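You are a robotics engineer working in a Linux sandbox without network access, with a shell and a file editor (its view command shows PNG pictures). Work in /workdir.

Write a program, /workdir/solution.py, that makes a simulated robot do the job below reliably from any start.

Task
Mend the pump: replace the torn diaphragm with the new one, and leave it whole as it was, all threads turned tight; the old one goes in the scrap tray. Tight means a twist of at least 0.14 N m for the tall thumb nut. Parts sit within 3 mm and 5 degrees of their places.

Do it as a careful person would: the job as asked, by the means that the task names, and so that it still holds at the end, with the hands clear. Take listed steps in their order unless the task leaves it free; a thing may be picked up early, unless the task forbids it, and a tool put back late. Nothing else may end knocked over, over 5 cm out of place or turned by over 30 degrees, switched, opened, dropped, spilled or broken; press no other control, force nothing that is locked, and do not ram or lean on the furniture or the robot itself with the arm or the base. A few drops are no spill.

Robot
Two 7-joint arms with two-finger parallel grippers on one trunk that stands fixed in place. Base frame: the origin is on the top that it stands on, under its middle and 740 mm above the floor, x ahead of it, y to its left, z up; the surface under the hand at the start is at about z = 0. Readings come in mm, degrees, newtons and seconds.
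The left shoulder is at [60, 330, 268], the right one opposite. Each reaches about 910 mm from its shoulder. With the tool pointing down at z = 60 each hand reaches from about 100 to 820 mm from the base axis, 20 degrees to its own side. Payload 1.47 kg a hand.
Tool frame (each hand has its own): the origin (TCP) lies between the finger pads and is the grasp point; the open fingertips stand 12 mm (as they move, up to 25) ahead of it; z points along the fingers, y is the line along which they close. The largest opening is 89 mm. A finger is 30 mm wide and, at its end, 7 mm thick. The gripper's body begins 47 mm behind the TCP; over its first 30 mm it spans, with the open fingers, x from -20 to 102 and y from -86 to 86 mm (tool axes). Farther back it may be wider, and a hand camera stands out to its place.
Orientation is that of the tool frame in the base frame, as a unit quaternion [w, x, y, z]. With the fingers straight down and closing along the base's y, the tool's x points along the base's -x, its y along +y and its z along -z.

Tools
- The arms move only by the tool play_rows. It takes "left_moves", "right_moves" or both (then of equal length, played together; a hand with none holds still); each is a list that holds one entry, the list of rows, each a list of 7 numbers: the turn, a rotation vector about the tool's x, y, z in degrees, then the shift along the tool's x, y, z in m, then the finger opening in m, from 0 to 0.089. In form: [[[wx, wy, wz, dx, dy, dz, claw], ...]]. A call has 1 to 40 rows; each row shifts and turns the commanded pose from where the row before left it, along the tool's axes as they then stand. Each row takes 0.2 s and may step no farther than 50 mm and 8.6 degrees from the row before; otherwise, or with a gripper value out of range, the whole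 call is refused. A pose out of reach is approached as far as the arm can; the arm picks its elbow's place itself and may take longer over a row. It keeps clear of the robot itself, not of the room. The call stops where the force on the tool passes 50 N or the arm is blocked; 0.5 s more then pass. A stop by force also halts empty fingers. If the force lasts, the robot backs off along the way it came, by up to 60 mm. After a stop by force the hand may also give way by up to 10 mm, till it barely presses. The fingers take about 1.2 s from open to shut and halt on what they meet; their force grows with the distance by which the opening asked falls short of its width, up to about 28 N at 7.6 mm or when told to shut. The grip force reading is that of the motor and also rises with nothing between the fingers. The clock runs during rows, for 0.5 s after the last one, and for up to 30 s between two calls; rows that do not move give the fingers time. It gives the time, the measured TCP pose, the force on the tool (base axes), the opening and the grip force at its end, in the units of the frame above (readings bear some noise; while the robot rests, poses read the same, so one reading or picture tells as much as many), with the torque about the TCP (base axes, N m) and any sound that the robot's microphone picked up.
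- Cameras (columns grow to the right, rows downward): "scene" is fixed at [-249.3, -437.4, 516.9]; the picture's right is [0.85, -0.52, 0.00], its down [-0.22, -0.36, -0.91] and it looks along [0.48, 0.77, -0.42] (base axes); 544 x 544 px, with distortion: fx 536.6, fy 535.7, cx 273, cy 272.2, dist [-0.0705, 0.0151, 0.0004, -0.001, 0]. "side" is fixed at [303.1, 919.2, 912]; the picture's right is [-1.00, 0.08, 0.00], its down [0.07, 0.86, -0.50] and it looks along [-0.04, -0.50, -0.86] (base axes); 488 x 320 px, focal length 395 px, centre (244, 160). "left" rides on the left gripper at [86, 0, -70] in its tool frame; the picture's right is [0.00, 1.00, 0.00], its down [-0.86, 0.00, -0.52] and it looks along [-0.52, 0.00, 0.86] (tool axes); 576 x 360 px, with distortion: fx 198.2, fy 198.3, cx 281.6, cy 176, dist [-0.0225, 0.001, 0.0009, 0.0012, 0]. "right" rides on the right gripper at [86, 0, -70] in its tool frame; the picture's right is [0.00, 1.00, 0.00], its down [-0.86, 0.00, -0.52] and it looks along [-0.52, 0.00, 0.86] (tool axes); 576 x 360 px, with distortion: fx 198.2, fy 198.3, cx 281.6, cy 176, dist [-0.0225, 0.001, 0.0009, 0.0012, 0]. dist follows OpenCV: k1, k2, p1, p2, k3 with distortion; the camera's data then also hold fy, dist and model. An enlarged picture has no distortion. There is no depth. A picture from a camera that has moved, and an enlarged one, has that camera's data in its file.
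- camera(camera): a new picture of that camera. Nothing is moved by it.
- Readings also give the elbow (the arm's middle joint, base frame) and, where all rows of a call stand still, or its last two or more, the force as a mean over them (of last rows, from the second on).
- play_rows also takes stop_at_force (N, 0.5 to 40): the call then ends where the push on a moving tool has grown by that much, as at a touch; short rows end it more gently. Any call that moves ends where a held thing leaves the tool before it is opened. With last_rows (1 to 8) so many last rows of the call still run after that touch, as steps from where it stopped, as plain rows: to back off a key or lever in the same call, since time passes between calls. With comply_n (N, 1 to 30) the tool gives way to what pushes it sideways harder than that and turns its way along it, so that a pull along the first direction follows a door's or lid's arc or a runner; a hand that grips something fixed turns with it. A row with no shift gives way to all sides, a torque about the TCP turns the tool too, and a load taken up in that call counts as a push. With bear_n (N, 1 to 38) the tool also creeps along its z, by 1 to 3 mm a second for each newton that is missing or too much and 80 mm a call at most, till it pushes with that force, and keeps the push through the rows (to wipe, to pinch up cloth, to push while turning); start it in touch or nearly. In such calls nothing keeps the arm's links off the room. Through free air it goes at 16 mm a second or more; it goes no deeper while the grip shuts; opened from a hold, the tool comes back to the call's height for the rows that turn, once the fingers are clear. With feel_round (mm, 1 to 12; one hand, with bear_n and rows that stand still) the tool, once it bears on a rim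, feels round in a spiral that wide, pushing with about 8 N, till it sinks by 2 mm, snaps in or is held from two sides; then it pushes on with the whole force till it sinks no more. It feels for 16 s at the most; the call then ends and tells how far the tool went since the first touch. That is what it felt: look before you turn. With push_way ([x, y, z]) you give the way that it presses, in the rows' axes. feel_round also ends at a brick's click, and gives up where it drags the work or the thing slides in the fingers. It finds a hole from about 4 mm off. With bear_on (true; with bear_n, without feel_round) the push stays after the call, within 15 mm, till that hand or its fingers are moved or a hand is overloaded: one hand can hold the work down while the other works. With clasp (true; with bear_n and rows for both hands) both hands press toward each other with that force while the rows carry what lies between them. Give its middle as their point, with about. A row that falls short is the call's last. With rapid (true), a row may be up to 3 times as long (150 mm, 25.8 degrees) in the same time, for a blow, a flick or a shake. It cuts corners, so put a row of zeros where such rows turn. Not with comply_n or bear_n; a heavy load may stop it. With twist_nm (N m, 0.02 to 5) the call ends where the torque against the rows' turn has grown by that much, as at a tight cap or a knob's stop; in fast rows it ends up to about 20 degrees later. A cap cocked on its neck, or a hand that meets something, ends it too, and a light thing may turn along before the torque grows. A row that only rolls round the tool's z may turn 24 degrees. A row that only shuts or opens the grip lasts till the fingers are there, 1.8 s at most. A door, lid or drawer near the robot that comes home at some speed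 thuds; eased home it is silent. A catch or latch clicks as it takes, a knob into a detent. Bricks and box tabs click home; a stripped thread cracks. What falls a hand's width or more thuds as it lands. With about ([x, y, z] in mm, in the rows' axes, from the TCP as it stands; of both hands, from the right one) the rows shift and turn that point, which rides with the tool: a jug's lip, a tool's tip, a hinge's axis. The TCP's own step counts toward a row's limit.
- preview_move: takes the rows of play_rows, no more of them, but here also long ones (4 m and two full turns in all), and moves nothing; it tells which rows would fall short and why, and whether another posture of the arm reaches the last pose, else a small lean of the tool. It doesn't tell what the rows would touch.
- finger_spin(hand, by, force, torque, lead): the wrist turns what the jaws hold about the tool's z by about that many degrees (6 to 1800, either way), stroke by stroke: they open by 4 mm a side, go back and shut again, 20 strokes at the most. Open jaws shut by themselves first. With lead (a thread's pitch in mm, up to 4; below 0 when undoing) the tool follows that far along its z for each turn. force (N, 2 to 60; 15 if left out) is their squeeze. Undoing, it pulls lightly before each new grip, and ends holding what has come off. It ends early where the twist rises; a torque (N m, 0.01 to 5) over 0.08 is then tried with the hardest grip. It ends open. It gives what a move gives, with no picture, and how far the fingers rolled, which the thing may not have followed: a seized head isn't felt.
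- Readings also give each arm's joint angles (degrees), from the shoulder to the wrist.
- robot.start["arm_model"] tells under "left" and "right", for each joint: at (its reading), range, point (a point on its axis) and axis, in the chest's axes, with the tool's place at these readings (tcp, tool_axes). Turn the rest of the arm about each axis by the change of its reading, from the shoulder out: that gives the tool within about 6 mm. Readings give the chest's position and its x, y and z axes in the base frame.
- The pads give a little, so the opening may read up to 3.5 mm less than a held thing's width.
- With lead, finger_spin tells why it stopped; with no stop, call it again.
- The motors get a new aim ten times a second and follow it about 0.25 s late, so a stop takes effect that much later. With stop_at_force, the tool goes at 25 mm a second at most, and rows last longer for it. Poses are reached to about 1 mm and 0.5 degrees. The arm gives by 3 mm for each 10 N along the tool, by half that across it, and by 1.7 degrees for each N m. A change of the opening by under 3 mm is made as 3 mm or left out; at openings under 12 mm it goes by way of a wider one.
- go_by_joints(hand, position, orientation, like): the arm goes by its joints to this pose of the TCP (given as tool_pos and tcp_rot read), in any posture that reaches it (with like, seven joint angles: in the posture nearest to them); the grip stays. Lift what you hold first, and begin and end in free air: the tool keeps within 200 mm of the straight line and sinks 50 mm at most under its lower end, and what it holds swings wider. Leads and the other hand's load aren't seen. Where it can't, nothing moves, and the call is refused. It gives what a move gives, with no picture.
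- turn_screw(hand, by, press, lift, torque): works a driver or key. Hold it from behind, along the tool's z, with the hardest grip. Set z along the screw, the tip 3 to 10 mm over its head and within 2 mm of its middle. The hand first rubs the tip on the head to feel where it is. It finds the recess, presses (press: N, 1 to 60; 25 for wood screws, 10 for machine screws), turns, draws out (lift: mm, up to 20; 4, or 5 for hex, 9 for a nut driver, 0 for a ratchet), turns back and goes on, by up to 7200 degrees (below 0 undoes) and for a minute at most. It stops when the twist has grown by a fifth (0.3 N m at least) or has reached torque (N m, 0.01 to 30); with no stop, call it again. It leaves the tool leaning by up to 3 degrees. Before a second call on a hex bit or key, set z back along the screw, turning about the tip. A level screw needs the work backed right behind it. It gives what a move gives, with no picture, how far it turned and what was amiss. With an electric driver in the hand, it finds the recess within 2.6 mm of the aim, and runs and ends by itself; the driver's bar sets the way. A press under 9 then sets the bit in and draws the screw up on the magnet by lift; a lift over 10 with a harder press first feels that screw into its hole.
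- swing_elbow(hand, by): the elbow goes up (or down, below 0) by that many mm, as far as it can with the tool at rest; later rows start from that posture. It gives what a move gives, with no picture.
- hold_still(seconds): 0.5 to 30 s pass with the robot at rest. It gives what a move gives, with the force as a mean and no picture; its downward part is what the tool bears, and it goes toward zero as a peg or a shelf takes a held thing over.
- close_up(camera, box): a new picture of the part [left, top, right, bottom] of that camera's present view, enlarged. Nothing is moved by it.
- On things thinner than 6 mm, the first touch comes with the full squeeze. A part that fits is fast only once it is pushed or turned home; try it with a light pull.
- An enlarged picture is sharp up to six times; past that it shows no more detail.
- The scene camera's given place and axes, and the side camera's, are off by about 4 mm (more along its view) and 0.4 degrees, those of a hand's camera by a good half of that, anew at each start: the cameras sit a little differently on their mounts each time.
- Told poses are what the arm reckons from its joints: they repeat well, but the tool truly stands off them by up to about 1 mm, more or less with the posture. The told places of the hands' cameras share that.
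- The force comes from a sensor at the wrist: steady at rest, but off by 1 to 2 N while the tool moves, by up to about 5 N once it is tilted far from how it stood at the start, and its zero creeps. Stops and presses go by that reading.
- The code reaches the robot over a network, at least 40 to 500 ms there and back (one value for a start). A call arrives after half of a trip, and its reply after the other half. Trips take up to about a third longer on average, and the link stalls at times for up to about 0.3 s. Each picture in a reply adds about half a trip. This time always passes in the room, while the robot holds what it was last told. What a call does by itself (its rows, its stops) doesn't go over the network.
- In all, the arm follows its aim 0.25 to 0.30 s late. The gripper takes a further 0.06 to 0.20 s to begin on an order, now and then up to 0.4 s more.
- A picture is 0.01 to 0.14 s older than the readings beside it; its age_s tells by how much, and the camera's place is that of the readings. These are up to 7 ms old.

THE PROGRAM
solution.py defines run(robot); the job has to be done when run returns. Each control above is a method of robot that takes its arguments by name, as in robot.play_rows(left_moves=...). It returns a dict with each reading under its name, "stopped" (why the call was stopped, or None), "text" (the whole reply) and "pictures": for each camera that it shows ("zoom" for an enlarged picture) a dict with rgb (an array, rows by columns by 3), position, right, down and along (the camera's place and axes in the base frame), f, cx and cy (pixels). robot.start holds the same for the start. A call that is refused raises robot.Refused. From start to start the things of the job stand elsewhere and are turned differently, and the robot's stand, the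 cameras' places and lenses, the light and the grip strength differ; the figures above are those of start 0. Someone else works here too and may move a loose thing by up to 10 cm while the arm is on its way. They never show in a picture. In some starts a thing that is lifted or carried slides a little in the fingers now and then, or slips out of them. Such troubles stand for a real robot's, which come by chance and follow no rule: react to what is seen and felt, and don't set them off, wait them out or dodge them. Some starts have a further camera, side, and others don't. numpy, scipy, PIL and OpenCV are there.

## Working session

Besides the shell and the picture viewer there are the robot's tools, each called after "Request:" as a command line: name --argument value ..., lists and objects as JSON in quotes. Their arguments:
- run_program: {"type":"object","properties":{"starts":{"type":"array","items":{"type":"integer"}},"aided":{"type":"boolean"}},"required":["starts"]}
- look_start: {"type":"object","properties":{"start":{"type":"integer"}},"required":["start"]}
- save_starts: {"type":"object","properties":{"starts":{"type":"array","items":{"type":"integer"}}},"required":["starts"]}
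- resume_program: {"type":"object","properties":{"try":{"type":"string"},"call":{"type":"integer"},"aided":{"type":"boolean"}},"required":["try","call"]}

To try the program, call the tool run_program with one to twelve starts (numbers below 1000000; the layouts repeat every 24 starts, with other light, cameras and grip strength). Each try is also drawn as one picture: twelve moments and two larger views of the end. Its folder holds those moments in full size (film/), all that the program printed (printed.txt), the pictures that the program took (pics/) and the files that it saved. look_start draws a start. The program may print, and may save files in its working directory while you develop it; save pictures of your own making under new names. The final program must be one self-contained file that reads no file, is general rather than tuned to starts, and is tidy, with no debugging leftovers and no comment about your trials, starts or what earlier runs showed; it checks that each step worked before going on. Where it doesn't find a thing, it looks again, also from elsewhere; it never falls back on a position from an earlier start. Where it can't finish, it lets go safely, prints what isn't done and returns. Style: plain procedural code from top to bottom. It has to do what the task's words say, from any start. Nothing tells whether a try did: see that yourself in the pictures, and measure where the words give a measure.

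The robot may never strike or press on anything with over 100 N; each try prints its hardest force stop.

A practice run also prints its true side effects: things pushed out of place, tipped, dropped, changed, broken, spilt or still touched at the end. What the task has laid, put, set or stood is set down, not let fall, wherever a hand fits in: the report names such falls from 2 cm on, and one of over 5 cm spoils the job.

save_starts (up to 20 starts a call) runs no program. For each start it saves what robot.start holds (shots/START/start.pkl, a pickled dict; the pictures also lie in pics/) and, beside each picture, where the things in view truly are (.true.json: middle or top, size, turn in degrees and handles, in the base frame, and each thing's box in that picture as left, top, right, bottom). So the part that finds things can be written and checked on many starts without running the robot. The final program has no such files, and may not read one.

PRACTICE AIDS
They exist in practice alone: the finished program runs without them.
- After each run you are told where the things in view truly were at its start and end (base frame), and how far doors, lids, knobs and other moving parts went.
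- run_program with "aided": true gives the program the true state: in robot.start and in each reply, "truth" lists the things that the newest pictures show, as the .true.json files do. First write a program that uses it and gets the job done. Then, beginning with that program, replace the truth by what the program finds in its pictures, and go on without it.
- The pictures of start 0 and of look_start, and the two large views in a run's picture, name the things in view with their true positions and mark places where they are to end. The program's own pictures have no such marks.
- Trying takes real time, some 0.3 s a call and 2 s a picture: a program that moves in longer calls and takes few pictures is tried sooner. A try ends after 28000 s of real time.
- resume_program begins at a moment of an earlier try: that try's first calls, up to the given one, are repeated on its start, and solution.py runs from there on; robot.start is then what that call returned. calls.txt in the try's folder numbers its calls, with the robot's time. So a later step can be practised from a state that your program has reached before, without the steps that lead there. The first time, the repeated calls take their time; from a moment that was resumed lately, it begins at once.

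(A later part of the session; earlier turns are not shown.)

```bash
cd /workdir && cat src/a_shapes.py && cat src/b_vision.py | head -200
```

```text
"""Replace the diaphragm of the vacuum pump.

Lengths are in mm and angles in degrees, in the base frame. The pose of a thing
is [x, y, z, yaw] of the middle of its underside. The pose of a hand is
[x, y, z, yaw, lean] of the TCP: fingers down, the camera's side toward yaw,
and the wrist leaning that way by lean.
"""
import itertools
import re
from collections import namedtuple
from types import SimpleNamespace

import cv2
import numpy as np
from scipy.optimize import least_squares
from scipy.spatial.transform import Rotation


# ---------------------------------------------------------------- shapes

Solid = namedtuple("Solid", "x y half_x half_y radius low high paint sharp")


def unit(angle):
    return np.stack([np.cos(np.radians(angle)), np.sin(np.radians(angle))], -1)


def wrap(angle):
    return (angle + 180) % 360 - 180


def bearing(vector):
    return np.degrees(np.arctan2(vector[..., 1], vector[..., 0]))


def spin(yaw):
    c, s = unit(yaw)
    return np.array([[c, -s, 0], [s, c, 0], [0, 0, 1]])


def to_base(pose, points):
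    return np.asarray(points, float) @ spin(pose[3]).T + pose[:3]


def to_local(pose, points):
    return (np.asarray(points, float) - pose[:3]) @ spin(pose[3])


def disc(radius, low, high, paint, at=(0, 0), sharp=True):
    return Solid(*at, 0, 0, radius, low, high, paint, sharp)


def block(length, width, low, high, paint, at=(0, 0), sharp=True):
    return Solid(*at, length / 2, width / 2, 0, low, high, paint, sharp)


def shifted(solids, x, y, z):
    return [s._replace(x=s.x + x, y=s.y + y, low=s.low + z, high=s.high + z) for s in solids]


def side_gap(solid, points):
    x = np.abs(points[..., 0] - solid.x) - solid.half_x
    y = np.abs(points[..., 1] - solid.y) - solid.half_y
    return np.hypot(np.maximum(x, 0), np.maximum(y, 0)) + np.minimum(np.maximum(x, y), 0) - solid.radius


def gap(solids, points):
    """Distance from each point to the nearest solid, below zero inside. Flat marks don't count."""
    least = np.full(points.shape[:-1], np.inf)
    for s in solids:
        if s.high > s.low:
            side, up = side_gap(s, points), np.maximum(s.low - points[..., 2], points[..., 2] - s.high)
            outside = np.hypot(np.maximum(side, 0), np.maximum(up, 0))
            least = np.minimum(least, outside + np.minimum(np.maximum(side, up), 0))
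    return least


def outline(solid, height, spacing):
    """Points round a solid at one height, and the bearings of their outward normals."""
    if solid.radius:
        normals = np.linspace(0, 360, int(np.clip(6.3 * solid.radius / spacing, 12, 72)), endpoint=False)
        points = solid.radius * unit(normals)
    else:
        half, points, normals = np.array([solid.half_x, solid.half_y]), [], []
        for normal in (0, 90, 180, 270):
            count = int(np.clip(2 * np.abs(unit(normal + 90)) @ half / spacing, 2, 14))
            points += [half * (unit(normal) + k * unit(normal + 90)) for k in np.linspace(-0.8, 0.8, count)]
            normals += [normal] * count
    return np.column_stack([np.add(points, [solid.x, solid.y]), np.full(len(points), height)]), np.array(normals)


def corners(solids, pose):
    """For each solid, points round its foot and its top."""
    return [to_base(pose, np.vstack([outline(s, z, 8)[0] for z in (s.low, s.high)])) for s in solids]


STUDS = 39.2 * unit(np.array([90, 205, 335]))
STUD_TOP = 155
LOOSE = 6
UPRIGHT, LYING, UPSIDE_DOWN = 0, 76, 180
MARK = (0, -44.8)

PUMP = [block(230, 110, 0, 8, "dark", (-60, 0)),
        block(92, 92, 8, 90, "case", sharp=False),
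        block(98, 82, 8, 76, "blue", (-96, 0), sharp=False),
        block(98, 56, 76, 90, "blue", (-96, 0), sharp=False),
        block(24, 76, 8, 90, "dark", (-157, 0), sharp=False),
        block(43, 43, 90, 112, "dark", (-86, 0), sharp=False),
        disc(48, 90, 105, "metal"),
        disc(29.5, 105, 105, "metal"),
        *[disc(2.9, 105, STUD_TOP, None, at) for at in STUDS]]
PLATE = [disc(48, 0, 16, "metal"),
         *[disc(3.8, 16, 16, None, at) for at in STUDS],
         block(6, 6.4, 16, 16, "red", MARK),
         block(38, 16, 16, 27, "brass"),
         *[disc(5.2, 27, 27, "dark", (x, 0)) for x in (-10, 10)]]
HEAD = [disc(48, 0, 20, "metal"),
        *[disc(3.8, 20, 20, None, at) for at in STUDS],
        block(6, 6.4, 20, 20, "red", MARK),
        *[disc(4, 6, 14, "brass", r * unit(25), sharp=False) for r in (53, 59, 65)],
        disc(12.6, 21, 35, "dark")]
NUT = [disc(6.7, 0, 16.5, "dark"), disc(10.8, 16.5, 26, "dark"), disc(3.4, 26, 26, "dark")]
NEW = [disc(28, 0, 4.5, "dark"), disc(10.6, 4.5, 14.5, "metal")]
TORN = [disc(28, 0, 4.5, "worn"), disc(10.6, 4.5, 14.5, "metal")]
TABLE = [block(1360, 800, 0, 0, "table")]
BOARD = [block(100, 100, 0, 18, "wood")]
TRAY = [block(130, 110, 0, 4, "red", sharp=False),
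        *[block(130, 3, 4, 25, "red", (0, y)) for y in (-53.5, 53.5)],
        *[block(3, 110, 4, 25, "red", (x, 0)) for x in (-63.5, 63.5)]]
LEAFLET = [block(420, 193, 0, 3, None),
           *[block(420, 156 - 0.566 * z, z, z + 33, "print", (0, 0.283 * z - 18), False) for z in range(3, 232, 33)],
           block(420, 3, 262, 265, None, (0, 54)),
           *[block(30, 30, z, z, "plain", (x, 0.566 * z - 96), False) for z in (69, 135, 201) for x in (-245, 245)],
           block(400, 12, 300, 300, "plain", (0, 74), False)]

# A part's place on the pump; the TCP's height over its underside; the jaws' opening before the grip, in it,
# and before a rough grip; the hand's yaws against the part that grip it, and those that fit between the studs.
Part = namedtuple("Part", "shape seat grip opening width wide yaws pump_yaws")
TOWARD_STUDS = (90, 212, 328)
BETWEEN_STUDS = (*TOWARD_STUDS, 270, 32, 148)
NUTS = ("first nut", "second nut", "third nut")
PARTS = {
    "torn diaphragm": Part(TORN, (0, 0, 100), 31, 30, 15.5, 72, None, BETWEEN_STUDS),
    "new diaphragm": Part(NEW, (0, 0, 100), 31, 30, 15.5, 38, None, BETWEEN_STUDS),
    "valve plate": Part(PLATE, (0, 0, 105), 41.5, 25, 16, 52, (0, 180), (0, 180)),
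    "pump head": Part(HEAD, (0, 0, 121), 46.5, 38, 26, 46, range(0, 360, 30), range(0, 360, 30)),
    **{name: Part(NUT, (*at, 141), 26, 31, 21.6, 38, None, bearing(at) + np.array([-25, 0, 25, 155, 180, 205]))
       for name, at in zip(NUTS, STUDS)},
}
SHAPES = {"pump": PUMP, "tray": TRAY, "board": BOARD, "leaflet": LEAFLET,
          **{name: part.shape for name, part in PARTS.items()}}


# ---------------------------------------------------------------- seeing

CAMERA_AT = np.array([86, 0, -70])
CAMERA_AXES = np.array([[0, 1, 0], [-0.856, 0, -0.517], [-0.517, 0, 0.856]])

# Brightness, redness, blueness and busyness as logarithms against the table's: (mean, spread).
PAINTS = {
    "table": ((0, 0, 0, 0), (0.25, 0.04, 0.04, 9)),
    "dark": ((-0.85, -0.04, 0.11, 1), (0.35, 0.06, 0.07, 9)),
    "case": ((-0.15, -0.05, 0.09, 1), (0.3, 0.04, 0.05, 9)),
    "metal": ((0.2, -0.05, 0.1, 1), (0.35, 0.04, 0.045, 9)),
    "blue": ((-0.7, -0.27, 0.38, 1), (0.3, 0.1, 0.11, 9)),
    "red": ((-0.35, 0.87, 0, 1), (0.35, 0.25, 0.1, 9)),
    "brass": ((0.1, 0.1, -0.6, 1), (0.45, 0.12, 0.25, 9)),
    "wood": ((0.22, 0.05, -0.14, 1), (0.18, 0.04, 0.06, 9)),
    "worn": ((-0.3, 0.08, -0.03, 1), (0.3, 0.05, 0.06, 9)),
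    "plain": ((0, 0, 0, -0.1), (9, 9, 9, 0.6)),
    "print": ((0.23, -0.03, 0.06, 1.5), (0.4, 0.06, 0.07, 0.55)),
}


def project(pic, points, mount=None):
    """Pixels of base-frame points. The mount is the camera's error: a shift and a turn in its own axes."""
    mount = pic["mount"] if mount is None else mount
    seen = (points - pic["position"]) @ pic["axes"].T - mount[:3]
    seen = seen - np.cross(np.radians(mount[3:]), seen)
    depth = np.maximum(seen[..., 2], 1e-3)
    x, y = np.clip(seen[..., 0] / depth, -2.5, 2.5), np.clip(seen[..., 1] / depth, -2.5, 2.5)
    if pic.get("dist") is not None:
        k1, k2, p1, p2, k3 = pic["dist"]
        r2 = x * x + y * y
        gain = 1 + r2 * (k1 + r2 * (k2 + r2 * k3))
        x, y = x * gain + 2 * p1 * x * y + p2 * (r2 + 2 * x * x), y * gain + 2 * p2 * x * y + p1 * (r2 + 2 * y * y)
    return np.stack([pic["f"] * x + pic["cx"], pic.get("fy", pic["f"]) * y + pic["cy"]], -1)


def sample(image, pixels):
    return cv2.remap(image, pixels.astype(np.float32), None, cv2.INTER_LINEAR)


def level_grid(centre, reach, step, height):
    offsets = step * np.arange(-reach, reach + 1)
    x, y = np.meshgrid(centre[0] + offsets, centre[1] + offsets, indexing="ij")
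    return np.stack([x, y, np.full(x.shape, height)], -1)


def hand_outline(opening):
    """Corners of the hand's convex pieces in the tool frame."""
    inner, tip = opening / 2, 24.5 - 12.5 * (opening / 89) ** 2.5
    pieces = [[(x, y, z) for x in (-38, 42) for y in (-64, 64) for z in (-68, -72)]]
    for side in (-1, 1):
        for section in ([(inner, tip), (inner + 8, tip), (inner, tip - 45), (inner + 8, tip - 45)],
                        [(inner, tip - 19), (inner + 17, tip - 19), (inner, tip - 62), (inner + 19, tip - 62)],
                        [(inner, tip - 50), (inner + 26, tip - 45), (8, -72), (inner + 45, -72)]):
            pieces.append([(x, side * y, z) for x in (-17, 18) for y, z in section])
    return [np.array(piece, float) for piece in pieces]


def prepare(pic, mount, opening, tint=None, hiding=()):
    """A hand camera's picture with the hand masked out and its colours taken against the table's.

    The tint is the table's redness and blueness in this camera, where already known.
    """
    pic = dict(pic, mount=mount, position=np.array(pic["position"], float),
               axes=np.array([pic["right"], pic["down"], pic["along"]], float))
    own = [(piece - CAMERA_AT) @ CAMERA_AXES.T @ pic["axes"] + pic["position"] for piece in hand_outline(opening)]
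    pic["clear"] = np.ones(pic["rgb"].shape[:2], np.float32)
    for piece in [*own, *hiding]:
        cv2.fillConvexPoly(pic["clear"], cv2.convexHull(project(pic, piece).astype(np.int32)), 0)
    pic["log"] = np.log(pic["rgb"].astype(np.float32) + 8)
    smooth = cv2.GaussianBlur(pic["log"], (0, 0), 0.7)
    bright = smooth.mean(-1)
    busy = np.log(cv2.GaussianBlur(np.abs(bright - cv2.GaussianBlur(bright, (0, 0), 2)), (0, 0), 4) + 0.004)
    colour = np.dstack([bright, smooth[..., 0] - smooth[..., 1], smooth[..., 2] - smooth[..., 1], busy])
    pixels = project(pic, level_grid((150, 0), 70, 8, 0)[30:110])
    table = sample(colour, pixels)[sample(pic["clear"], pixels) > 0.99]
    if len(table) < 2000:
        table = colour[pic["clear"] > 0][::20]
    pic["table"] = np.median(table, 0)
    if tint is not None:
        alike = np.abs(table[:, 1:3] - tint).max(1) < 0.05
        pic["table"][1:3] = tint
        if alike.mean() > 0.04:
            pic["table"] = np.median(table[alike], 0)
    pic["colour"] = colour - pic["table"]
    return pic


def patches(solids, spacing):
    """Points on the top faces of a shape and on the table round it, as (point, paint)."""
    found = []
    for s in solids:
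        reach = int((max(s.half_x, s.half_y) + s.radius) / spacing) + 1
        points = level_grid((s.x, s.y), reach, spacing, s.high).reshape(-1, 3)
        keep = side_gap(s, points) < -min(2, min(s.half_x, s.half_y) / 2 + s.radius / 2)
        for other in solids[solids.index(s) + 1:]:
            keep &= (side_gap(other, points) > 1) | (other.high < s.high)
        found += [(point, s.paint) for point in points[keep] if s.paint]
    return found


def rims(solids, spacing):
    """Points on the sharp edges of a shape that no other piece covers, with their normals' bearings."""
    pairs = [outline(s, height, spacing) for s in solids if s.sharp for height in {s.low, s.high}]
    points, normals = np.vstack([p for p, _ in pairs]), np.concatenate([n for _, n in pairs])
    bare = gap(solids, points + np.column_stack([unit(normals), np.full(len(points), 0.5)])) > 0
    return points[bare], normals[bare]


def in_sight(solids, pose, points, eye):
    toward = to_local(pose, eye) - points
    toward /= np.linalg.norm(toward, axis=1, keepdims=True)
    return gap(solids, points[:, None] + np.geomspace(1.5, 120, 30)[:, None] * toward[:, None]).min(1) > -0.15


def paint_map(pics, paint, grid):
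    """How well the pictures show a paint at the points of a grid, from -1 to 1."""
    mean, spread = PAINTS[paint]
    total, count = 0, 0
    for pic in pics:
        pixels = project(pic, grid)
        clear = sample(pic["clear"], pixels) > 0.99
        miss = (((sample(pic["colour"], pixels) - np.float32(mean)) / np.float32(spread)) ** 2).sum(-1)
        total, count = total + clear * (1.4 * np.exp(-miss / 4) - 0.4), count + clear
    return total / np.maximum(count, min(len(pics), 2))


def edge_maps(pics, grid, step):
    """The cosine and the sine of twice the bearing of the edges that show on a grid."""
    maps = 0
    for pic in pics:
        pixels = project(pic, grid)
        blur = 0.5 * step * pic["f"] / np.linalg.norm(grid.mean((0, 1)) - pic["position"])
        view = cv2.GaussianBlur(sample(cv2.GaussianBlur(pic["log"], (0, 0), blur), pixels), (0, 0), 0.6)
        dx, dy = np.gradient(view, axis=(0, 1))
        clear = cv2.erode(sample(pic["clear"], pixels), np.ones((5, 5))) > 0.99
        strength = (dx * dx + dy * dy).sum(-1) + 0.004
        maps = maps + np.array([(dx * dx - dy * dy).sum(-1), 2 * (dx * dy).sum(-1)]) * clear / strength
    return maps / len(pics)


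def search(pics, solids, guess, span, step, yaws, edges=1):
    """Scores of a shape on a grid of places round a guess, with the best yaw at each.

    Its edges weigh so much against its colours.
    """
    size = max(np.hypot(abs(s.x) + s.half_x, abs(s.y) + s.half_y) + s.radius for s in solids)
    marks = patches(solids, max(size / 14, 2.5))
    if guess[2] + solids[0].low < 2:
        margin = 8 + 0.1 * size
        rim = solids[0]._replace(radius=max(s.radius for s in solids) + margin) if solids[0].radius else \
            solids[0]._replace(half_x=solids[0].half_x + margin, half_y=solids[0].half_y + margin)
        marks += [(point, "table") for point in outline(rim, 0, size / 4)[0]]
    pad, reach = int(1.2 * size / step + 12 / step) + 2, int(span / step)
    grids = {}

    def grid(height):
        return grids.setdefault(height, level_grid(guess, reach + pad, step, guess[2] + height))

    names = sorted({(paint, point[2]) for point, paint in marks})
    maps = [paint_map(pics, paint, grid(height)) for paint, height in names]
    points = np.array([point for point, _ in marks])
    layer = np.array([names.index((paint, point[2])) for point, paint in marks])
    paints = [paint for _, paint in marks]
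    weight = np.array([paints.count(paint) ** -0.7 for paint in paints])
    weight /= weight.sum()
    normals = np.zeros(0)
    if edges:
        rim, normals = rims(solids, max(size / 20, 2.5))
        shown = np.any([in_sight(solids, guess, rim, pic["position"]) for pic in pics], 0) if np.ptp(yaws) < 45 \
            else gap(solids, rim + [0, 0, 2]) > 0.5
        rim, normals = rim[shown], normals[shown]
        heights, index = np.unique(rim[:, 2], return_inverse=True)
        layer = np.concatenate([layer, len(maps) + 2 * index, len(maps) + 2 * index + 1])
        maps += [m for height in heights for m in edge_maps(pics, grid(height), step)]
        points = np.vstack([points, rim, rim])
    windows = np.lib.stride_tricks.sliding_window_view(np.float32(maps), (2 * reach + 1,) * 2, axis=(1, 2))
    scores, yaws = [], np.unique(yaws)
    for yaw in yaws:
        i, j = np.round(points @ spin(yaw).T / step).astype(int).T[:2] + pad
        weights = np.concatenate([weight, *(edges * unit(2 * (normals + yaw)).T / max(len(normals), 1))])
        scores.append(np.tensordot(np.float32(weights), windows[layer, i, j], 1) / (1 + edges))
    places = level_grid(guess, reach, step, guess[2])
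    return np.dstack([places, yaws[np.argmax(scores, 0)]]), np.max(scores, 0)


def best_of(poses, scores):
    return poses.reshape(-1, 4)[scores.argmax()], scores.max()


def match_edges(pic, solids, pose, reach):
    """For the shape's edges in sight: the points, their normals in the picture and the edges found along them."""
    points, normals = rims(solids, 2)
    tangents = np.column_stack([unit(normals + 90), 0 * normals])
    for s in solids:
        if s.sharp and 0 < s.radius < 20:
            facing = bearing(to_local(pose, pic["position"])[:2] - [s.x, s.y])
            for side, z in itertools.product((-90, 90), np.arange(s.low + 2, s.high - 1, 3)):
```

```bash
cd /workdir && sed -n 200,320p src/b_vision.py && cat src/c_motion.py
```

```text
            for side, z in itertools.product((-90, 90), np.arange(s.low + 2, s.high - 1, 3)):
                points = np.vstack([points, [*([s.x, s.y] + s.radius * unit(facing + side)), z]])
                tangents = np.vstack([tangents, [0, 0, 1]])
    shown = in_sight(solids, pose, points, pic["position"])
    points, tangents = points[shown], tangents[shown]
    pixels = project(pic, to_base(pose, points))
    along = project(pic, to_base(pose, points + tangents)) - pixels
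    across = along[:, ::-1] * [1, -1] / np.maximum(np.linalg.norm(along, axis=1, keepdims=True), 1e-9)
    scale = pic["f"] / np.maximum((to_base(pose, points) - pic["position"]) @ pic["axes"][2], 1)
    offsets = np.linspace(-1, 1, 33) * np.maximum(reach * scale, 2.5)[:, None]
    line = pixels[:, None] + offsets[..., None] * across[:, None]
    smooth = cv2.GaussianBlur(np.sqrt(np.float32(pic["rgb"])), (0, 0), 1)
    slope = np.linalg.norm(sample(smooth, line + across[:, None]) - sample(smooth, line - across[:, None]), axis=-1)
    peaks = (slope[:, 1:-1] >= slope[:, :-2]) & (slope[:, 1:-1] > slope[:, 2:])
    pick = (slope[:, 1:-1] * peaks * (1 - 0.6 * np.linspace(-1, 1, 33)[1:-1] ** 2)).argmax(1) + 1
    rows = np.arange(len(points))
    clear = sample(pic["clear"], line).min(1) > 0.99
    strength = np.minimum(slope[rows, pick] * peaks[rows, pick - 1], 1.5) / 1.5
    return points[clear], (across / scale[:, None])[clear], line[rows, pick][clear], strength[clear]


def refine(pics, solids, pose, slack=(9, 9, 0.5, 9), mount_slack=0):
    """Fit a shape to the edges in the pictures: its pose, the camera's mount and the share of edges that fit."""
    first = np.concatenate([pose, pics[0]["mount"]])
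    slack = np.concatenate([slack, mount_slack * np.repeat([1, 0.1], 3)])
    free, values = slack > 0, first.copy()

    def misses(values):
        return [((project(pic, to_base(values[:4], points), values[4:]) - found) * across).sum(1)
                for pic, (points, across, found, _) in zip(pics, matches)]

    def costs(part):
        values[free] = part
        miss = np.concatenate(misses(values)) / (0.2 * reach)
        fit = np.sign(miss) * np.sqrt(np.log1p(miss ** 2)) * strength * 3 / reach / np.sqrt(len(miss) / len(pics) / 9)
        return np.concatenate([fit, (part - first[free]) / slack[free]])

    for reach in (3, 2.5, 2, 1.5, 1.2):
        matches = [match_edges(dict(pic, mount=values[4:]), solids, values[:4], reach) for pic in pics]
        strength = np.concatenate([match[3] for match in matches])
        if len(strength) < 12:
            return pose, first[4:], 0
        values[free] = least_squares(costs, values[free], max_nfev=12).x
    good = (np.abs(np.concatenate(misses(values))) < 0.6) & (strength > 0.2)
    return values[:4], values[4:], good.mean()


def locate(pics, solids, guess, span, turn):
    """Look for a shape within a span and a turn of a guess: its pose and a score from about 0 to 0.8."""
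    size = max(abs(s.x) + s.half_x + s.radius for s in solids)
    step = np.clip(size / 25, 1.5, 3)
    pose, _ = best_of(*search(pics, solids, guess, span, step, guess[3] + np.arange(-turn, turn + 1, 5)))
    pose, score = best_of(*search(pics, solids, pose, 2 * step, 1, pose[3] + np.arange(-6, 7, 1.5) * (turn > 0)))
    return refine(pics, solids, pose, (3, 3, 0.5, 3 * (turn > 0)))[0], score


def fit_mount(pics, solids, guess):
    """The pose of a shape and the camera's mount that agree with pictures from several sides, as in refine."""
    marks = np.column_stack([STUDS, np.full(3, solids[-1].low)])
    seen = [project(pic, to_base(locate([pic], solids, guess, 12, 5)[0], marks)) for pic in pics]

    def misses(values):
        off = [(project(pic, to_base(values[:4], marks), np.append(values[4:], [0, 0, 0])) - pixels) * 200 / pic["f"]
               for pic, pixels in zip(pics, seen)]
        return np.concatenate([np.ravel(off), 5 * values[2:3], values[4:] / 3])

    values = least_squares(misses, np.append(guess, [0, 0, 0]), loss="soft_l1").x
    pose, mount = values[:4], np.append(values[4:], [0, 0, 0])
    for _ in range(2):
        pose, mount, share = refine([dict(pic, mount=mount) for pic in pics], solids, pose, mount_slack=2.5)
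    return pose, mount, share


def nut_shade(eye, pose, tilt):
    """How a nut with its head over a pose looks from an eye, on a 1 mm grid 12 mm up. The bore is darkest."""
    ends = [(s, z) for s in NUT[:2] for z in (s.low, s.high)] + [(NUT[2], 0), (NUT[2], NUT[2].high)]
    rings = np.array([[[*(s.radius * unit(angle)), z] for angle in range(0, 360, 15)] for s, z in ends])
    rings = (rings - rings[2:4].mean((0, 1))) @ Rotation.from_euler("y", tilt, degrees=True).as_matrix().T
    rings = to_base(pose, rings - [0, 0, rings[..., 2].min()])
    flat = eye + (rings - eye) * (pose[2] + 12 - eye[2]) / (rings[..., 2:] - eye[2]) - pose[:3]
    flat = np.int32(4 * (flat[..., 1::-1] + 34.5))
    shade = np.zeros((4 * 69, 4 * 69), np.float32)
    for piece in (flat[0:2], flat[2:4]):
        cv2.fillConvexPoly(shade, cv2.convexHull(piece.reshape(-1, 2)), 1)
    foot, top = rings[4:].mean(1)
    facing = (top - foot) @ (eye - top) / np.linalg.norm(top - foot) / np.linalg.norm(eye - top)
    if abs(facing) > 0.3:
        cv2.fillConvexPoly(shade, flat[5 if facing > 0 else 4], 2)
    return cv2.GaussianBlur(cv2.resize(shade, (69, 69), interpolation=cv2.INTER_AREA), (0, 0), 0.4)


def match_nut(pic, guess):
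    """Fit a nut's outline near a guess: its pose, a score from about 0 to 0.9 and its tilt toward its yaw."""
    grid = level_grid(guess, 34 + 12, 1, guess[2] + 12)
    pixels, blur = project(pic, grid), 0.4 * pic["f"] / np.linalg.norm(guess[:3] - pic["position"])
    dark = cv2.GaussianBlur(pic["log"] @ np.float32([-4 / 3, -1 / 3, 2 / 3]), (0, 0), blur)
    slopes = np.dstack(np.gradient(sample(dark, pixels)))
    clear = cv2.erode(sample(pic["clear"], pixels), np.ones((3, 3))) > 0.99
    slopes *= (clear / np.sqrt((slopes ** 2).sum(-1) + 0.01))[..., None]
    places, fits = level_grid(guess, 12, 1, guess[2]), []
    for tilt, yaw in [(UPRIGHT, 0), (UPSIDE_DOWN, 0), *itertools.product([LYING], range(0, 360, 10))]:
        edges = np.dstack(np.gradient(nut_shade(pic["position"], np.append(guess[:3], yaw), tilt)))
        scores = cv2.matchTemplate(slopes, edges, cv2.TM_CCORR) / np.linalg.norm(edges, axis=-1).sum()
        fits.append((*best_of(np.dstack([places, np.full(scores.shape, yaw)]), scores), tilt))
    return max(fits, key=lambda fit: fit[1])


def locate_nut(pic, guess, span):
    """Look for a nut in any posture among the dark spots within a span of a guess, as in match_nut."""
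    spots = [guess]
    if span > 12:
        grid = level_grid(guess, int(span / 3), 3, guess[2] + 12)
        dark = np.float32(paint_map([pic], "dark", grid))
        spot = cv2.GaussianBlur(dark, (0, 0), 2.5) - cv2.GaussianBlur(dark, (0, 0), 6)
        peaks = spot == cv2.dilate(spot, np.ones((7, 7)))
        spots = grid[peaks][np.argsort(-spot[peaks])[:12]] - [0, 0, 12]
    pose, score, tilt = max((match_nut(pic, spot) for spot in spots), key=lambda fit: fit[1])
    return refine([pic], NUT, pose, (2, 2, 0, 0))[0] if tilt == UPRIGHT else pose, score, tilt


# ---------------------------------------------------------------- moving

BASES = {"left": np.array([60, 330]), "right": np.array([60, -330])}
TRUNK = [disc(45, 0, 60, None, (-30, 0)), block(120, 50, 0, 125, None, (-10, 0)),
         *[disc(26, z, z + 60, None, (14 - 0.21 * z, 0)) for z in range(120, 780, 60)],
         *[disc(radius, 0, top, None, at) for at in BASES.values() for radius, top in ((66, 15), (40, 330))]]
FINGER_TIP = 24
SHORT = "fell short"


class Unfinished(Exception):
    """A step that can't be done."""


def call(bot, tool, **arguments):
    """Use a tool of the robot, keep its readings, and notice if the load has left the jaws."""
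    reply = getattr(bot.robot, tool)(**arguments)
    if "left_tool_pos" in reply:
        before, bot.reply = reading(bot, "tool_pos"), reply
        if bot.held and reading(bot, "gripper_width") < 0.6 * PARTS[bot.held].width:
            place = reading(bot, "tool_pos") if reply.get("stopped") else before
            bot.at[bot.held] = np.array([*place[:2], 0, 0])
            bot.astray.add(bot.held)
            bot.fallen.add(bot.held)
            bot.held = None
    return reply


def reading(bot, name):
    return np.array(bot.reply[f"{bot.hand}_{name}"], float)


def measured(bot):
    return reading(bot, "tool_pos"), Rotation.from_quat(np.roll(reading(bot, "tcp_rot"), -1)).as_matrix()


def tool_axes(pose):
    return spin(pose[3]) @ Rotation.from_euler("y", pose[4], degrees=True).as_matrix() @ np.diag([1, -1, -1])


def here(bot):
    place, axes = bot.aim
    return np.array([*place, bearing(axes[:, 1]) + 90, np.degrees(np.arctan2(-axes[2, 0], -axes[2, 2]))])


def downward(bot):
    """Straight down in the tool's axes, taking the hand's lean to the nearest step of 4 degrees."""
    upright, leaning = unit(4 * np.round(here(bot)[4] / 4))
    return np.array([leaning, 0, upright])


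def above(pose, height):
    return pose + np.array([0, 0, height, 0, 0])


def after_row(aim, row):
    return aim[0] + aim[1] @ row[3:6] * 1000, aim[1] @ Rotation.from_rotvec(row[:3], degrees=True).as_matrix()


def rows_through(bot, poses):
    rows, aim = [], bot.aim
    for pose in poses:
        turn = Rotation.from_matrix(aim[1].T @ tool_axes(pose)).as_rotvec(degrees=True)
        shift = aim[1].T @ (pose[:3] - aim[0]) / 1000
        rows.append([*turn.round(1).tolist(), *shift.round(4).tolist(), bot.opening / 1000])
        aim = after_row(aim, rows[-1])
    return rows


def play(bot, rows, **options):
    """Play rows and keep track of the commanded pose. Gives the reason if they were stopped or fell short."""
    for first in range(0, len(rows), 40):
        stopped = call(bot, "play_rows", **{f"{bot.hand}_moves": [rows[first:first + 40]]}, **options)["stopped"]
        for row in rows[first:first + 40]:
            bot.aim = after_row(bot.aim, row)
        place, axes = measured(bot)
        off = Rotation.from_matrix(axes.T @ bot.aim[1]).magnitude()
        if stopped or np.linalg.norm(place - bot.aim[0]) > 4 or off > np.radians(2):
            bot.aim = place, axes
            return stopped or SHORT
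    return None


def set_jaws(bot, opening):
    if opening != bot.opening:
        bot.opening = opening
        play(bot, [[0] * 6 + [opening / 1000]])


def effort(poses, step):
    """The rows needed from the first pose to each of the others."""
    change = np.diff(poses, axis=0)
    rows = np.maximum(np.linalg.norm(change[:, :3], axis=1) / step, np.linalg.norm(change[:, 3:], axis=1) / 7.8)
    return np.concatenate([[0], np.cumsum(rows + 1e-6)])


def paced(poses, step):
    rows = effort(poses, step)
    times = np.linspace(0, rows[-1], int(rows[-1]) + 2)[1:]
    return list(np.array([np.interp(times, rows, column) for column in np.transpose(poses)]).T)


def move(bot, pose, step=25, **options):
    start = here(bot)
    start[3] = pose[3] + wrap(start[3] - pose[3])
    return play(bot, rows_through(bot, paced([start, pose], step)), **options)


def lower(bot, pose, force=4):
    """Go straight to a pose over or under the hand, slowly, up to a touch. Gives the height reached."""
    stopped = move(bot, pose, 4, stop_at_force=force)
    height = reading(bot, "tool_pos")[2]
    if stopped and "row's line" in stopped:
        bot.aim = np.array([*pose[:2], height]), tool_axes(pose)
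    return height


def by_joints(bot, goal, share=1):
    """Go by the joints to a polar pose, with the arm that share of the way toward one upright plane."""
    pose, side, now = unpolar(bot, goal), 1 if bot.hand == "left" else -1, reading(bot, "joint angles")
    flat = now * [0, 1, 0, 1, 0, 1, 0] + side * np.array([-goal[0], 0, 0, 0, 0, 0, goal[3]])
    try:
        call(bot, "go_by_joints", hand=bot.hand, position=pose[:3].tolist(), like=(now + share * (flat - now)).tolist(),
             orientation=np.roll(Rotation.from_matrix(tool_axes(pose)).as_quat(), 1).tolist())
    except bot.robot.Refused:
        return False
    bot.aim = measured(bot)
    return True


def straighten(bot, slack=20):
    """Rows let the elbow drift to the side and stops blur the aim: set both right, with the tool in its place."""
    pose, drift = polar_here(bot), abs(reading(bot, "joint angles")[2])
    amiss = drift > slack or np.linalg.norm(reading(bot, "tool_pos") - bot.aim[0]) > 1.6
    for left in range(int(drift / 20) + amiss, 0, -1):
        by_joints(bot, pose, 1 / left)


def in_reach(bot, poses):
    """How many of the poses the arm gets through from its posture, and whether any posture reaches the last."""
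    picks = np.unique(np.linspace(0, len(poses) - 1, 40).round().astype(int))
    text = call(bot, "preview_move", **{f"{bot.hand}_moves": [rows_through(bot, np.array(poses)[picks])]})["text"]
    short = re.search(r"short.*?row (\d+)", text, re.S)
    return np.append(0, picks + 1)[int(short[1]) - 1] if short else len(poses), "no clear posture" not in text


def polar(bot, poses):
    """Hand poses as [bearing, distance, z, roll, lean] about the arm's base; at no roll the camera is outermost."""
    offset = poses[..., :2] - BASES[bot.hand]
    return np.stack([bearing(offset), np.linalg.norm(offset, axis=-1), poses[..., 2],
                     wrap(poses[..., 3] - bearing(offset)), poses[..., 4]], -1)


def unpolar(bot, poses):
    xy = BASES[bot.hand] + poses[..., 1:2] * unit(poses[..., 0])
    return np.concatenate([xy, poses[..., 2:3], poses[..., :1] + poses[..., 3:4], poses[..., 4:]], -1)


def polar_here(bot):
    now = polar(bot, here(bot))
    wrist = reading(bot, "joint angles")[6] * (1 if bot.hand == "left" else -1)
    now[3] = wrist + wrap(now[3] - wrist)
    return now


def pinch(point, yaw, lean=0):
    """The hand's pose with the TCP at a point; when leaning, with the fingertips where they would be without."""
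    upright, leaning = unit(lean)
    height = point[2] + FINGER_TIP * (upright - 1) + 10 * abs(leaning)
    return np.array([*(point[:2] + FINGER_TIP * leaning * unit(yaw)), height, yaw, lean])


def rolled(bot, point, lean=0, rolls=range(-150, 151, 15)):
    return [pinch(point, bearing(point[:2] - BASES[bot.hand]) + roll, lean) for roll in rolls]


def most_slide(part):
    """How far a part can slide down in the jaws before they lose it."""
    return part.shape[-1].high + FINGER_TIP - part.grip


def hand_balls(bot):
    """Balls [x, y, z, radius] round the hand and its load, wherever that may have slid, with z up from the TCP."""
    half = (PARTS[bot.held].width if bot.held else bot.opening) / 2
    balls = [(x, side * y, z, radius) for side in (-1, 1) for x, y, z, radius in (
        *[(x, half + 3.5, -19, 5) for x in (-10, 0, 10)], (-7, half + 8, 2, 10), (7, half + 8, 2, 10),
        (0, half + 10, 25, 18), (0, half + 22, 52, 22), (0, 25, 100, 45), (0, 25, 150, 45), (78, 18, 76, 30))]
    balls += [(-35, 0, 115, 35), (45, 0, 130, 40), (0, 0, 205, 48), (0, 0, 260, 52), (0, 0, 300, 48)]
    if bot.held:
        part = PARTS[bot.held]
        reach = max(s.radius for s in part.shape) - 10
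        spots = [*(reach * unit(np.arange(0, 360, 30 if reach > 5 else 360))),
                 *[(spin(-bot.held_yaw) @ [s.x, s.y, 0])[:2] for s in part.shape if np.hypot(s.x, s.y) > reach + 10]]
        balls += [(*spot, 10 - depth, 10) for spot in spots for depth in (part.grip, part.grip + most_slide(part))]
    return np.array(balls, float)


def forearm(bot, poses):
    """Points from the elbow to the wrist of an arm in one upright plane, and whether its joints allow that."""
    flange = poses[..., :2] + 247 * unit(poses[..., 4])[..., 1:] * unit(poses[..., 3]) - BASES[bot.hand]
    tilt = poses[..., 4] * unit(poses[..., 3] - bearing(flange))[..., 0]
    wrist = np.stack([np.linalg.norm(flange, axis=-1), poses[..., 2] + 247 * unit(poses[..., 4])[..., 0] - 268], -1) \
        - 76 * unit(-tilt)
    stretch = np.linalg.norm(wrist, axis=-1)
    elbow = 298 * unit(bearing(wrist) + np.degrees(np.arccos(np.clip(
        (stretch ** 2 + 298 ** 2 - 351 ** 2) / (2 * 298 * stretch), -1, 1))))
    arm = elbow[..., None, :] + np.linspace(0, 1, 6)[:, None] * (wrist - elbow)[..., None, :]
    outward = unit(bearing(flange))[..., None, :]
    points = np.concatenate([BASES[bot.hand] + arm[..., :1] * outward, arm[..., 1:] + 268], -1)
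    return points, (139 < stretch) & (stretch < 635) & (bearing(wrist - elbow) + tilt > -168)


def on_table(bot, points):
    """How far points lie inside the table's edge."""
    return -side_gap(TABLE[0], to_local(bot.table, points))


def to_walls(bot, points):
    """The room left to the walls that may stand at the table's back and ends."""
    along, across, _ = np.moveaxis(to_local(bot.table, points), -1, 0)
    return np.minimum(TABLE[0].half_x - np.abs(along), TABLE[0].half_y + across) - 50


def clearance(bot, poses, skip=()):
    """The least room that the hand, its load and the forearm have at each pose; below zero where out of reach."""
    x, y, z, radii = hand_balls(bot).T
    (cos, sin), (upright, leaning) = (np.moveaxis(unit(poses[..., k, None]), -1, 0) for k in (3, 4))
    x, z = x * upright + z * leaning, z * upright - x * leaning
    centres = poses[..., None, :3] + np.stack([x * cos - y * sin, x * sin + y * cos, z], -1)
    arm, allowed = forearm(bot, poses)
    other = "right" if bot.hand == "left" else "left"
    *at, height = bot.reply[f"{other}_tool_pos"]
    idle = [disc(70, 150, 1000, None, BASES[other]), disc(100, height - 20, 1000, None, at)]
    room = np.minimum((gap(TRUNK + idle, centres) - np.minimum(radii, np.maximum(radii - 10, 20))).min(-1),
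                      gap(TRUNK[:-4] + idle, arm).min(-1) - 45)
    centres, radii = np.concatenate([centres, arm[..., 3:, :]], -2), np.append(radii, [55, 55, 60])
    room = np.minimum(room, (centres[..., 2] - radii)[..., radii > 20].min(-1))
    room = np.minimum(room, (to_walls(bot, centres) - radii).min(-1))
    for name, pose in bot.at.items():
        if name not in skip and name != bot.held:
            room = np.minimum(room, (gap(SHAPES[name], to_local(pose, centres)) - radii).min(-1) - 5)
    return np.where(allowed, room, -100)


def best_heights(bot, track, start, goal):
    """The cheapest heights along a level track: few steps, room to spare, and a load kept low over the table."""
    floor = 25 + (PARTS[bot.held].grip if bot.held else 30)
    levels = np.unique([start, goal, *np.arange(floor, 400, 30)])
    poses = np.repeat(track[:, None], len(levels), 1)
    poses[..., 2] = levels
    room = np.where(levels < floor, -100, clearance(bot, poses))
    for end, height in ((0, start), (-1, goal)):
        straight_up = (levels >= height) & (levels <= height + 60)
        room[end, straight_up] = np.maximum(room[end, straight_up], 1)
    toll = 2 * np.maximum(25 - room, 0) + 0.002 * levels
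    if bot.held:
        toll += 0.2 * levels + 2 * np.maximum(60 - on_table(bot, poses[..., :3]), 0)
    climb = np.abs(levels[:, None] - levels)
    costs, steps = np.where(levels == start, 0, np.inf), []
    for free, price in zip(room > 0, toll):
        blocked = np.cumsum(~free)
        open_way = (blocked[:, None] == blocked) & free[:, None] & free
        fare = climb + 50 * (climb > 0) + np.maximum(price[:, None], price)
        total = costs[:, None] + np.where(open_way, fare, np.inf)
        steps.append(total.argmin(0))
        costs = total.min(0)
    chosen = [np.flatnonzero(levels == goal)[0]]
    for step in steps[::-1]:
        chosen.append(step[chosen[-1]])
    return costs[chosen[0]], levels[chosen[::-1]]


def routes(bot, goal):
    """Clear ways to a pose round the arm's base, the best first, each a list of level and upright legs."""
    start, end, found = polar_here(bot), polar(bot, goal), []
    share = np.array([0, *np.linspace(0, 1, 41), 1])
    detours = [(None, 1), *[(via, 0.3) for via in (185, 250, 330, 430)], *[(via, 0.025) for via in (165, 205, 260)]]
    for (distance, ramp), roll in itertools.product(detours, (None, -90, -40, 40, 90)):
        track = start + share[:, None] * (end - start)
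        track[:, 2], track[1:-1, 4] = 0, max(start[4], end[4])
        for k, via, part in ((1, distance, ramp), (3, roll, 0.3)):
            if via is not None:
                track[:, k] += np.minimum(np.minimum(share, 1 - share) / part, 1) * (via - track[:, k])
        track = unpolar(bot, track)
        length = 40 * effort(track, 40)[-1]
        if found and length > min(cost for cost, _ in found) + 150:
            continue
        track = np.array([track[0], *paced(track, 25)])
        cost, heights = best_heights(bot, track, start[2], end[2])
        legs = [[above(track[0], heights[0])]]
        for pose, old, new in zip(track, heights, heights[1:]):
            legs[-1].append(above(pose, old))
            if new != old:
                legs += [[above(pose, old), above(pose, new)], [above(pose, new)]]
        if cost < np.inf:
            found.append((cost + length, [leg for leg in legs if effort([leg[0], *leg], 1)[-1] > 0.05]))
    return [legs for _, legs in sorted(found, key=lambda route: route[0])]


def advance(bot, goal, hover):
    """Go toward a pose over a goal: as far as the arm's posture allows, and no more than 45 degrees round the base.

    Gives "there", "on the way", "held up" or "no way". If the arm meets something, it backs off the way it came.
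    """
    load = bot.held
    straighten(bot)
    for legs in routes(bot, above(goal, hover))[:4]:
        poses = [pose for leg in legs for pose in [*paced(leg, 32 if bot.held else 42), leg[-1]]]
        swing = np.abs(polar(bot, np.array([here(bot), *poses]))[1:, 0] - polar_here(bot)[0])
        stretch = np.sum(swing <= swing[-1] / np.ceil(swing[-1] / 45) + 4) if poses and swing[-1] > 45 else len(poses)
        reached, reachable = in_reach(bot, [*poses, above(goal, hover), goal])
        if reached == len(poses) + 2 or reachable and reached > 6:
            count = stretch if reached == len(poses) + 2 else min(stretch, reached - 3)
            stopped = play(bot, rows_through(bot, poses[:count]))
            if stopped not in (None, SHORT) and bot.held == load:
                passed = np.linalg.norm(np.delete(poses[:count] - here(bot), 3, 1), axis=1).argmin()
                for back in (2, 4):
                    move(bot, poses[max(passed - back, 0)])
                return "no way"
            if stopped or count < stretch:
                return "held up"
            return "there" if count == len(poses) else "on the way"
        if not reachable:
            break
    return "no way"


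def approach(bot, goals, hover=0, skip=(), prices=0, squeeze=False):
    """Go over the handiest of the goals that the hand can get down to, or just squeeze into. Gives it, or None."""
    goals = np.array(goals)
    room = np.minimum(clearance(bot, goals, skip) + 5 * squeeze, clearance(bot, above(goals, hover)))
    rolls = polar(bot, goals)[:, 3]
    costs = prices + 0.3 * np.abs(rolls - polar_here(bot)[3]) + np.maximum(np.abs(rolls) - 110, 0) \
        + 3 * np.maximum(25 - room, 0)
    costs[(room <= 0) | (np.abs(rolls) > 165)] = np.inf
    load, fails = bot.held, np.zeros(len(goals))
    while fails.sum() < 16 and costs.min() < np.inf and bot.held == load:
        best = costs.argmin()
        outcome = advance(bot, goals[best], hover)
        if outcome == "there":
            return goals[best]
        fails[best] += {"on the way": 0.05, "held up": 0.3, "no way": 1}[outcome]
        if fails[best] >= 1:
            costs[best] = np.inf
            costs += 60 * (np.linalg.norm(goals[:, :3] - goals[best, :3], axis=1) < 80)
    return None
```

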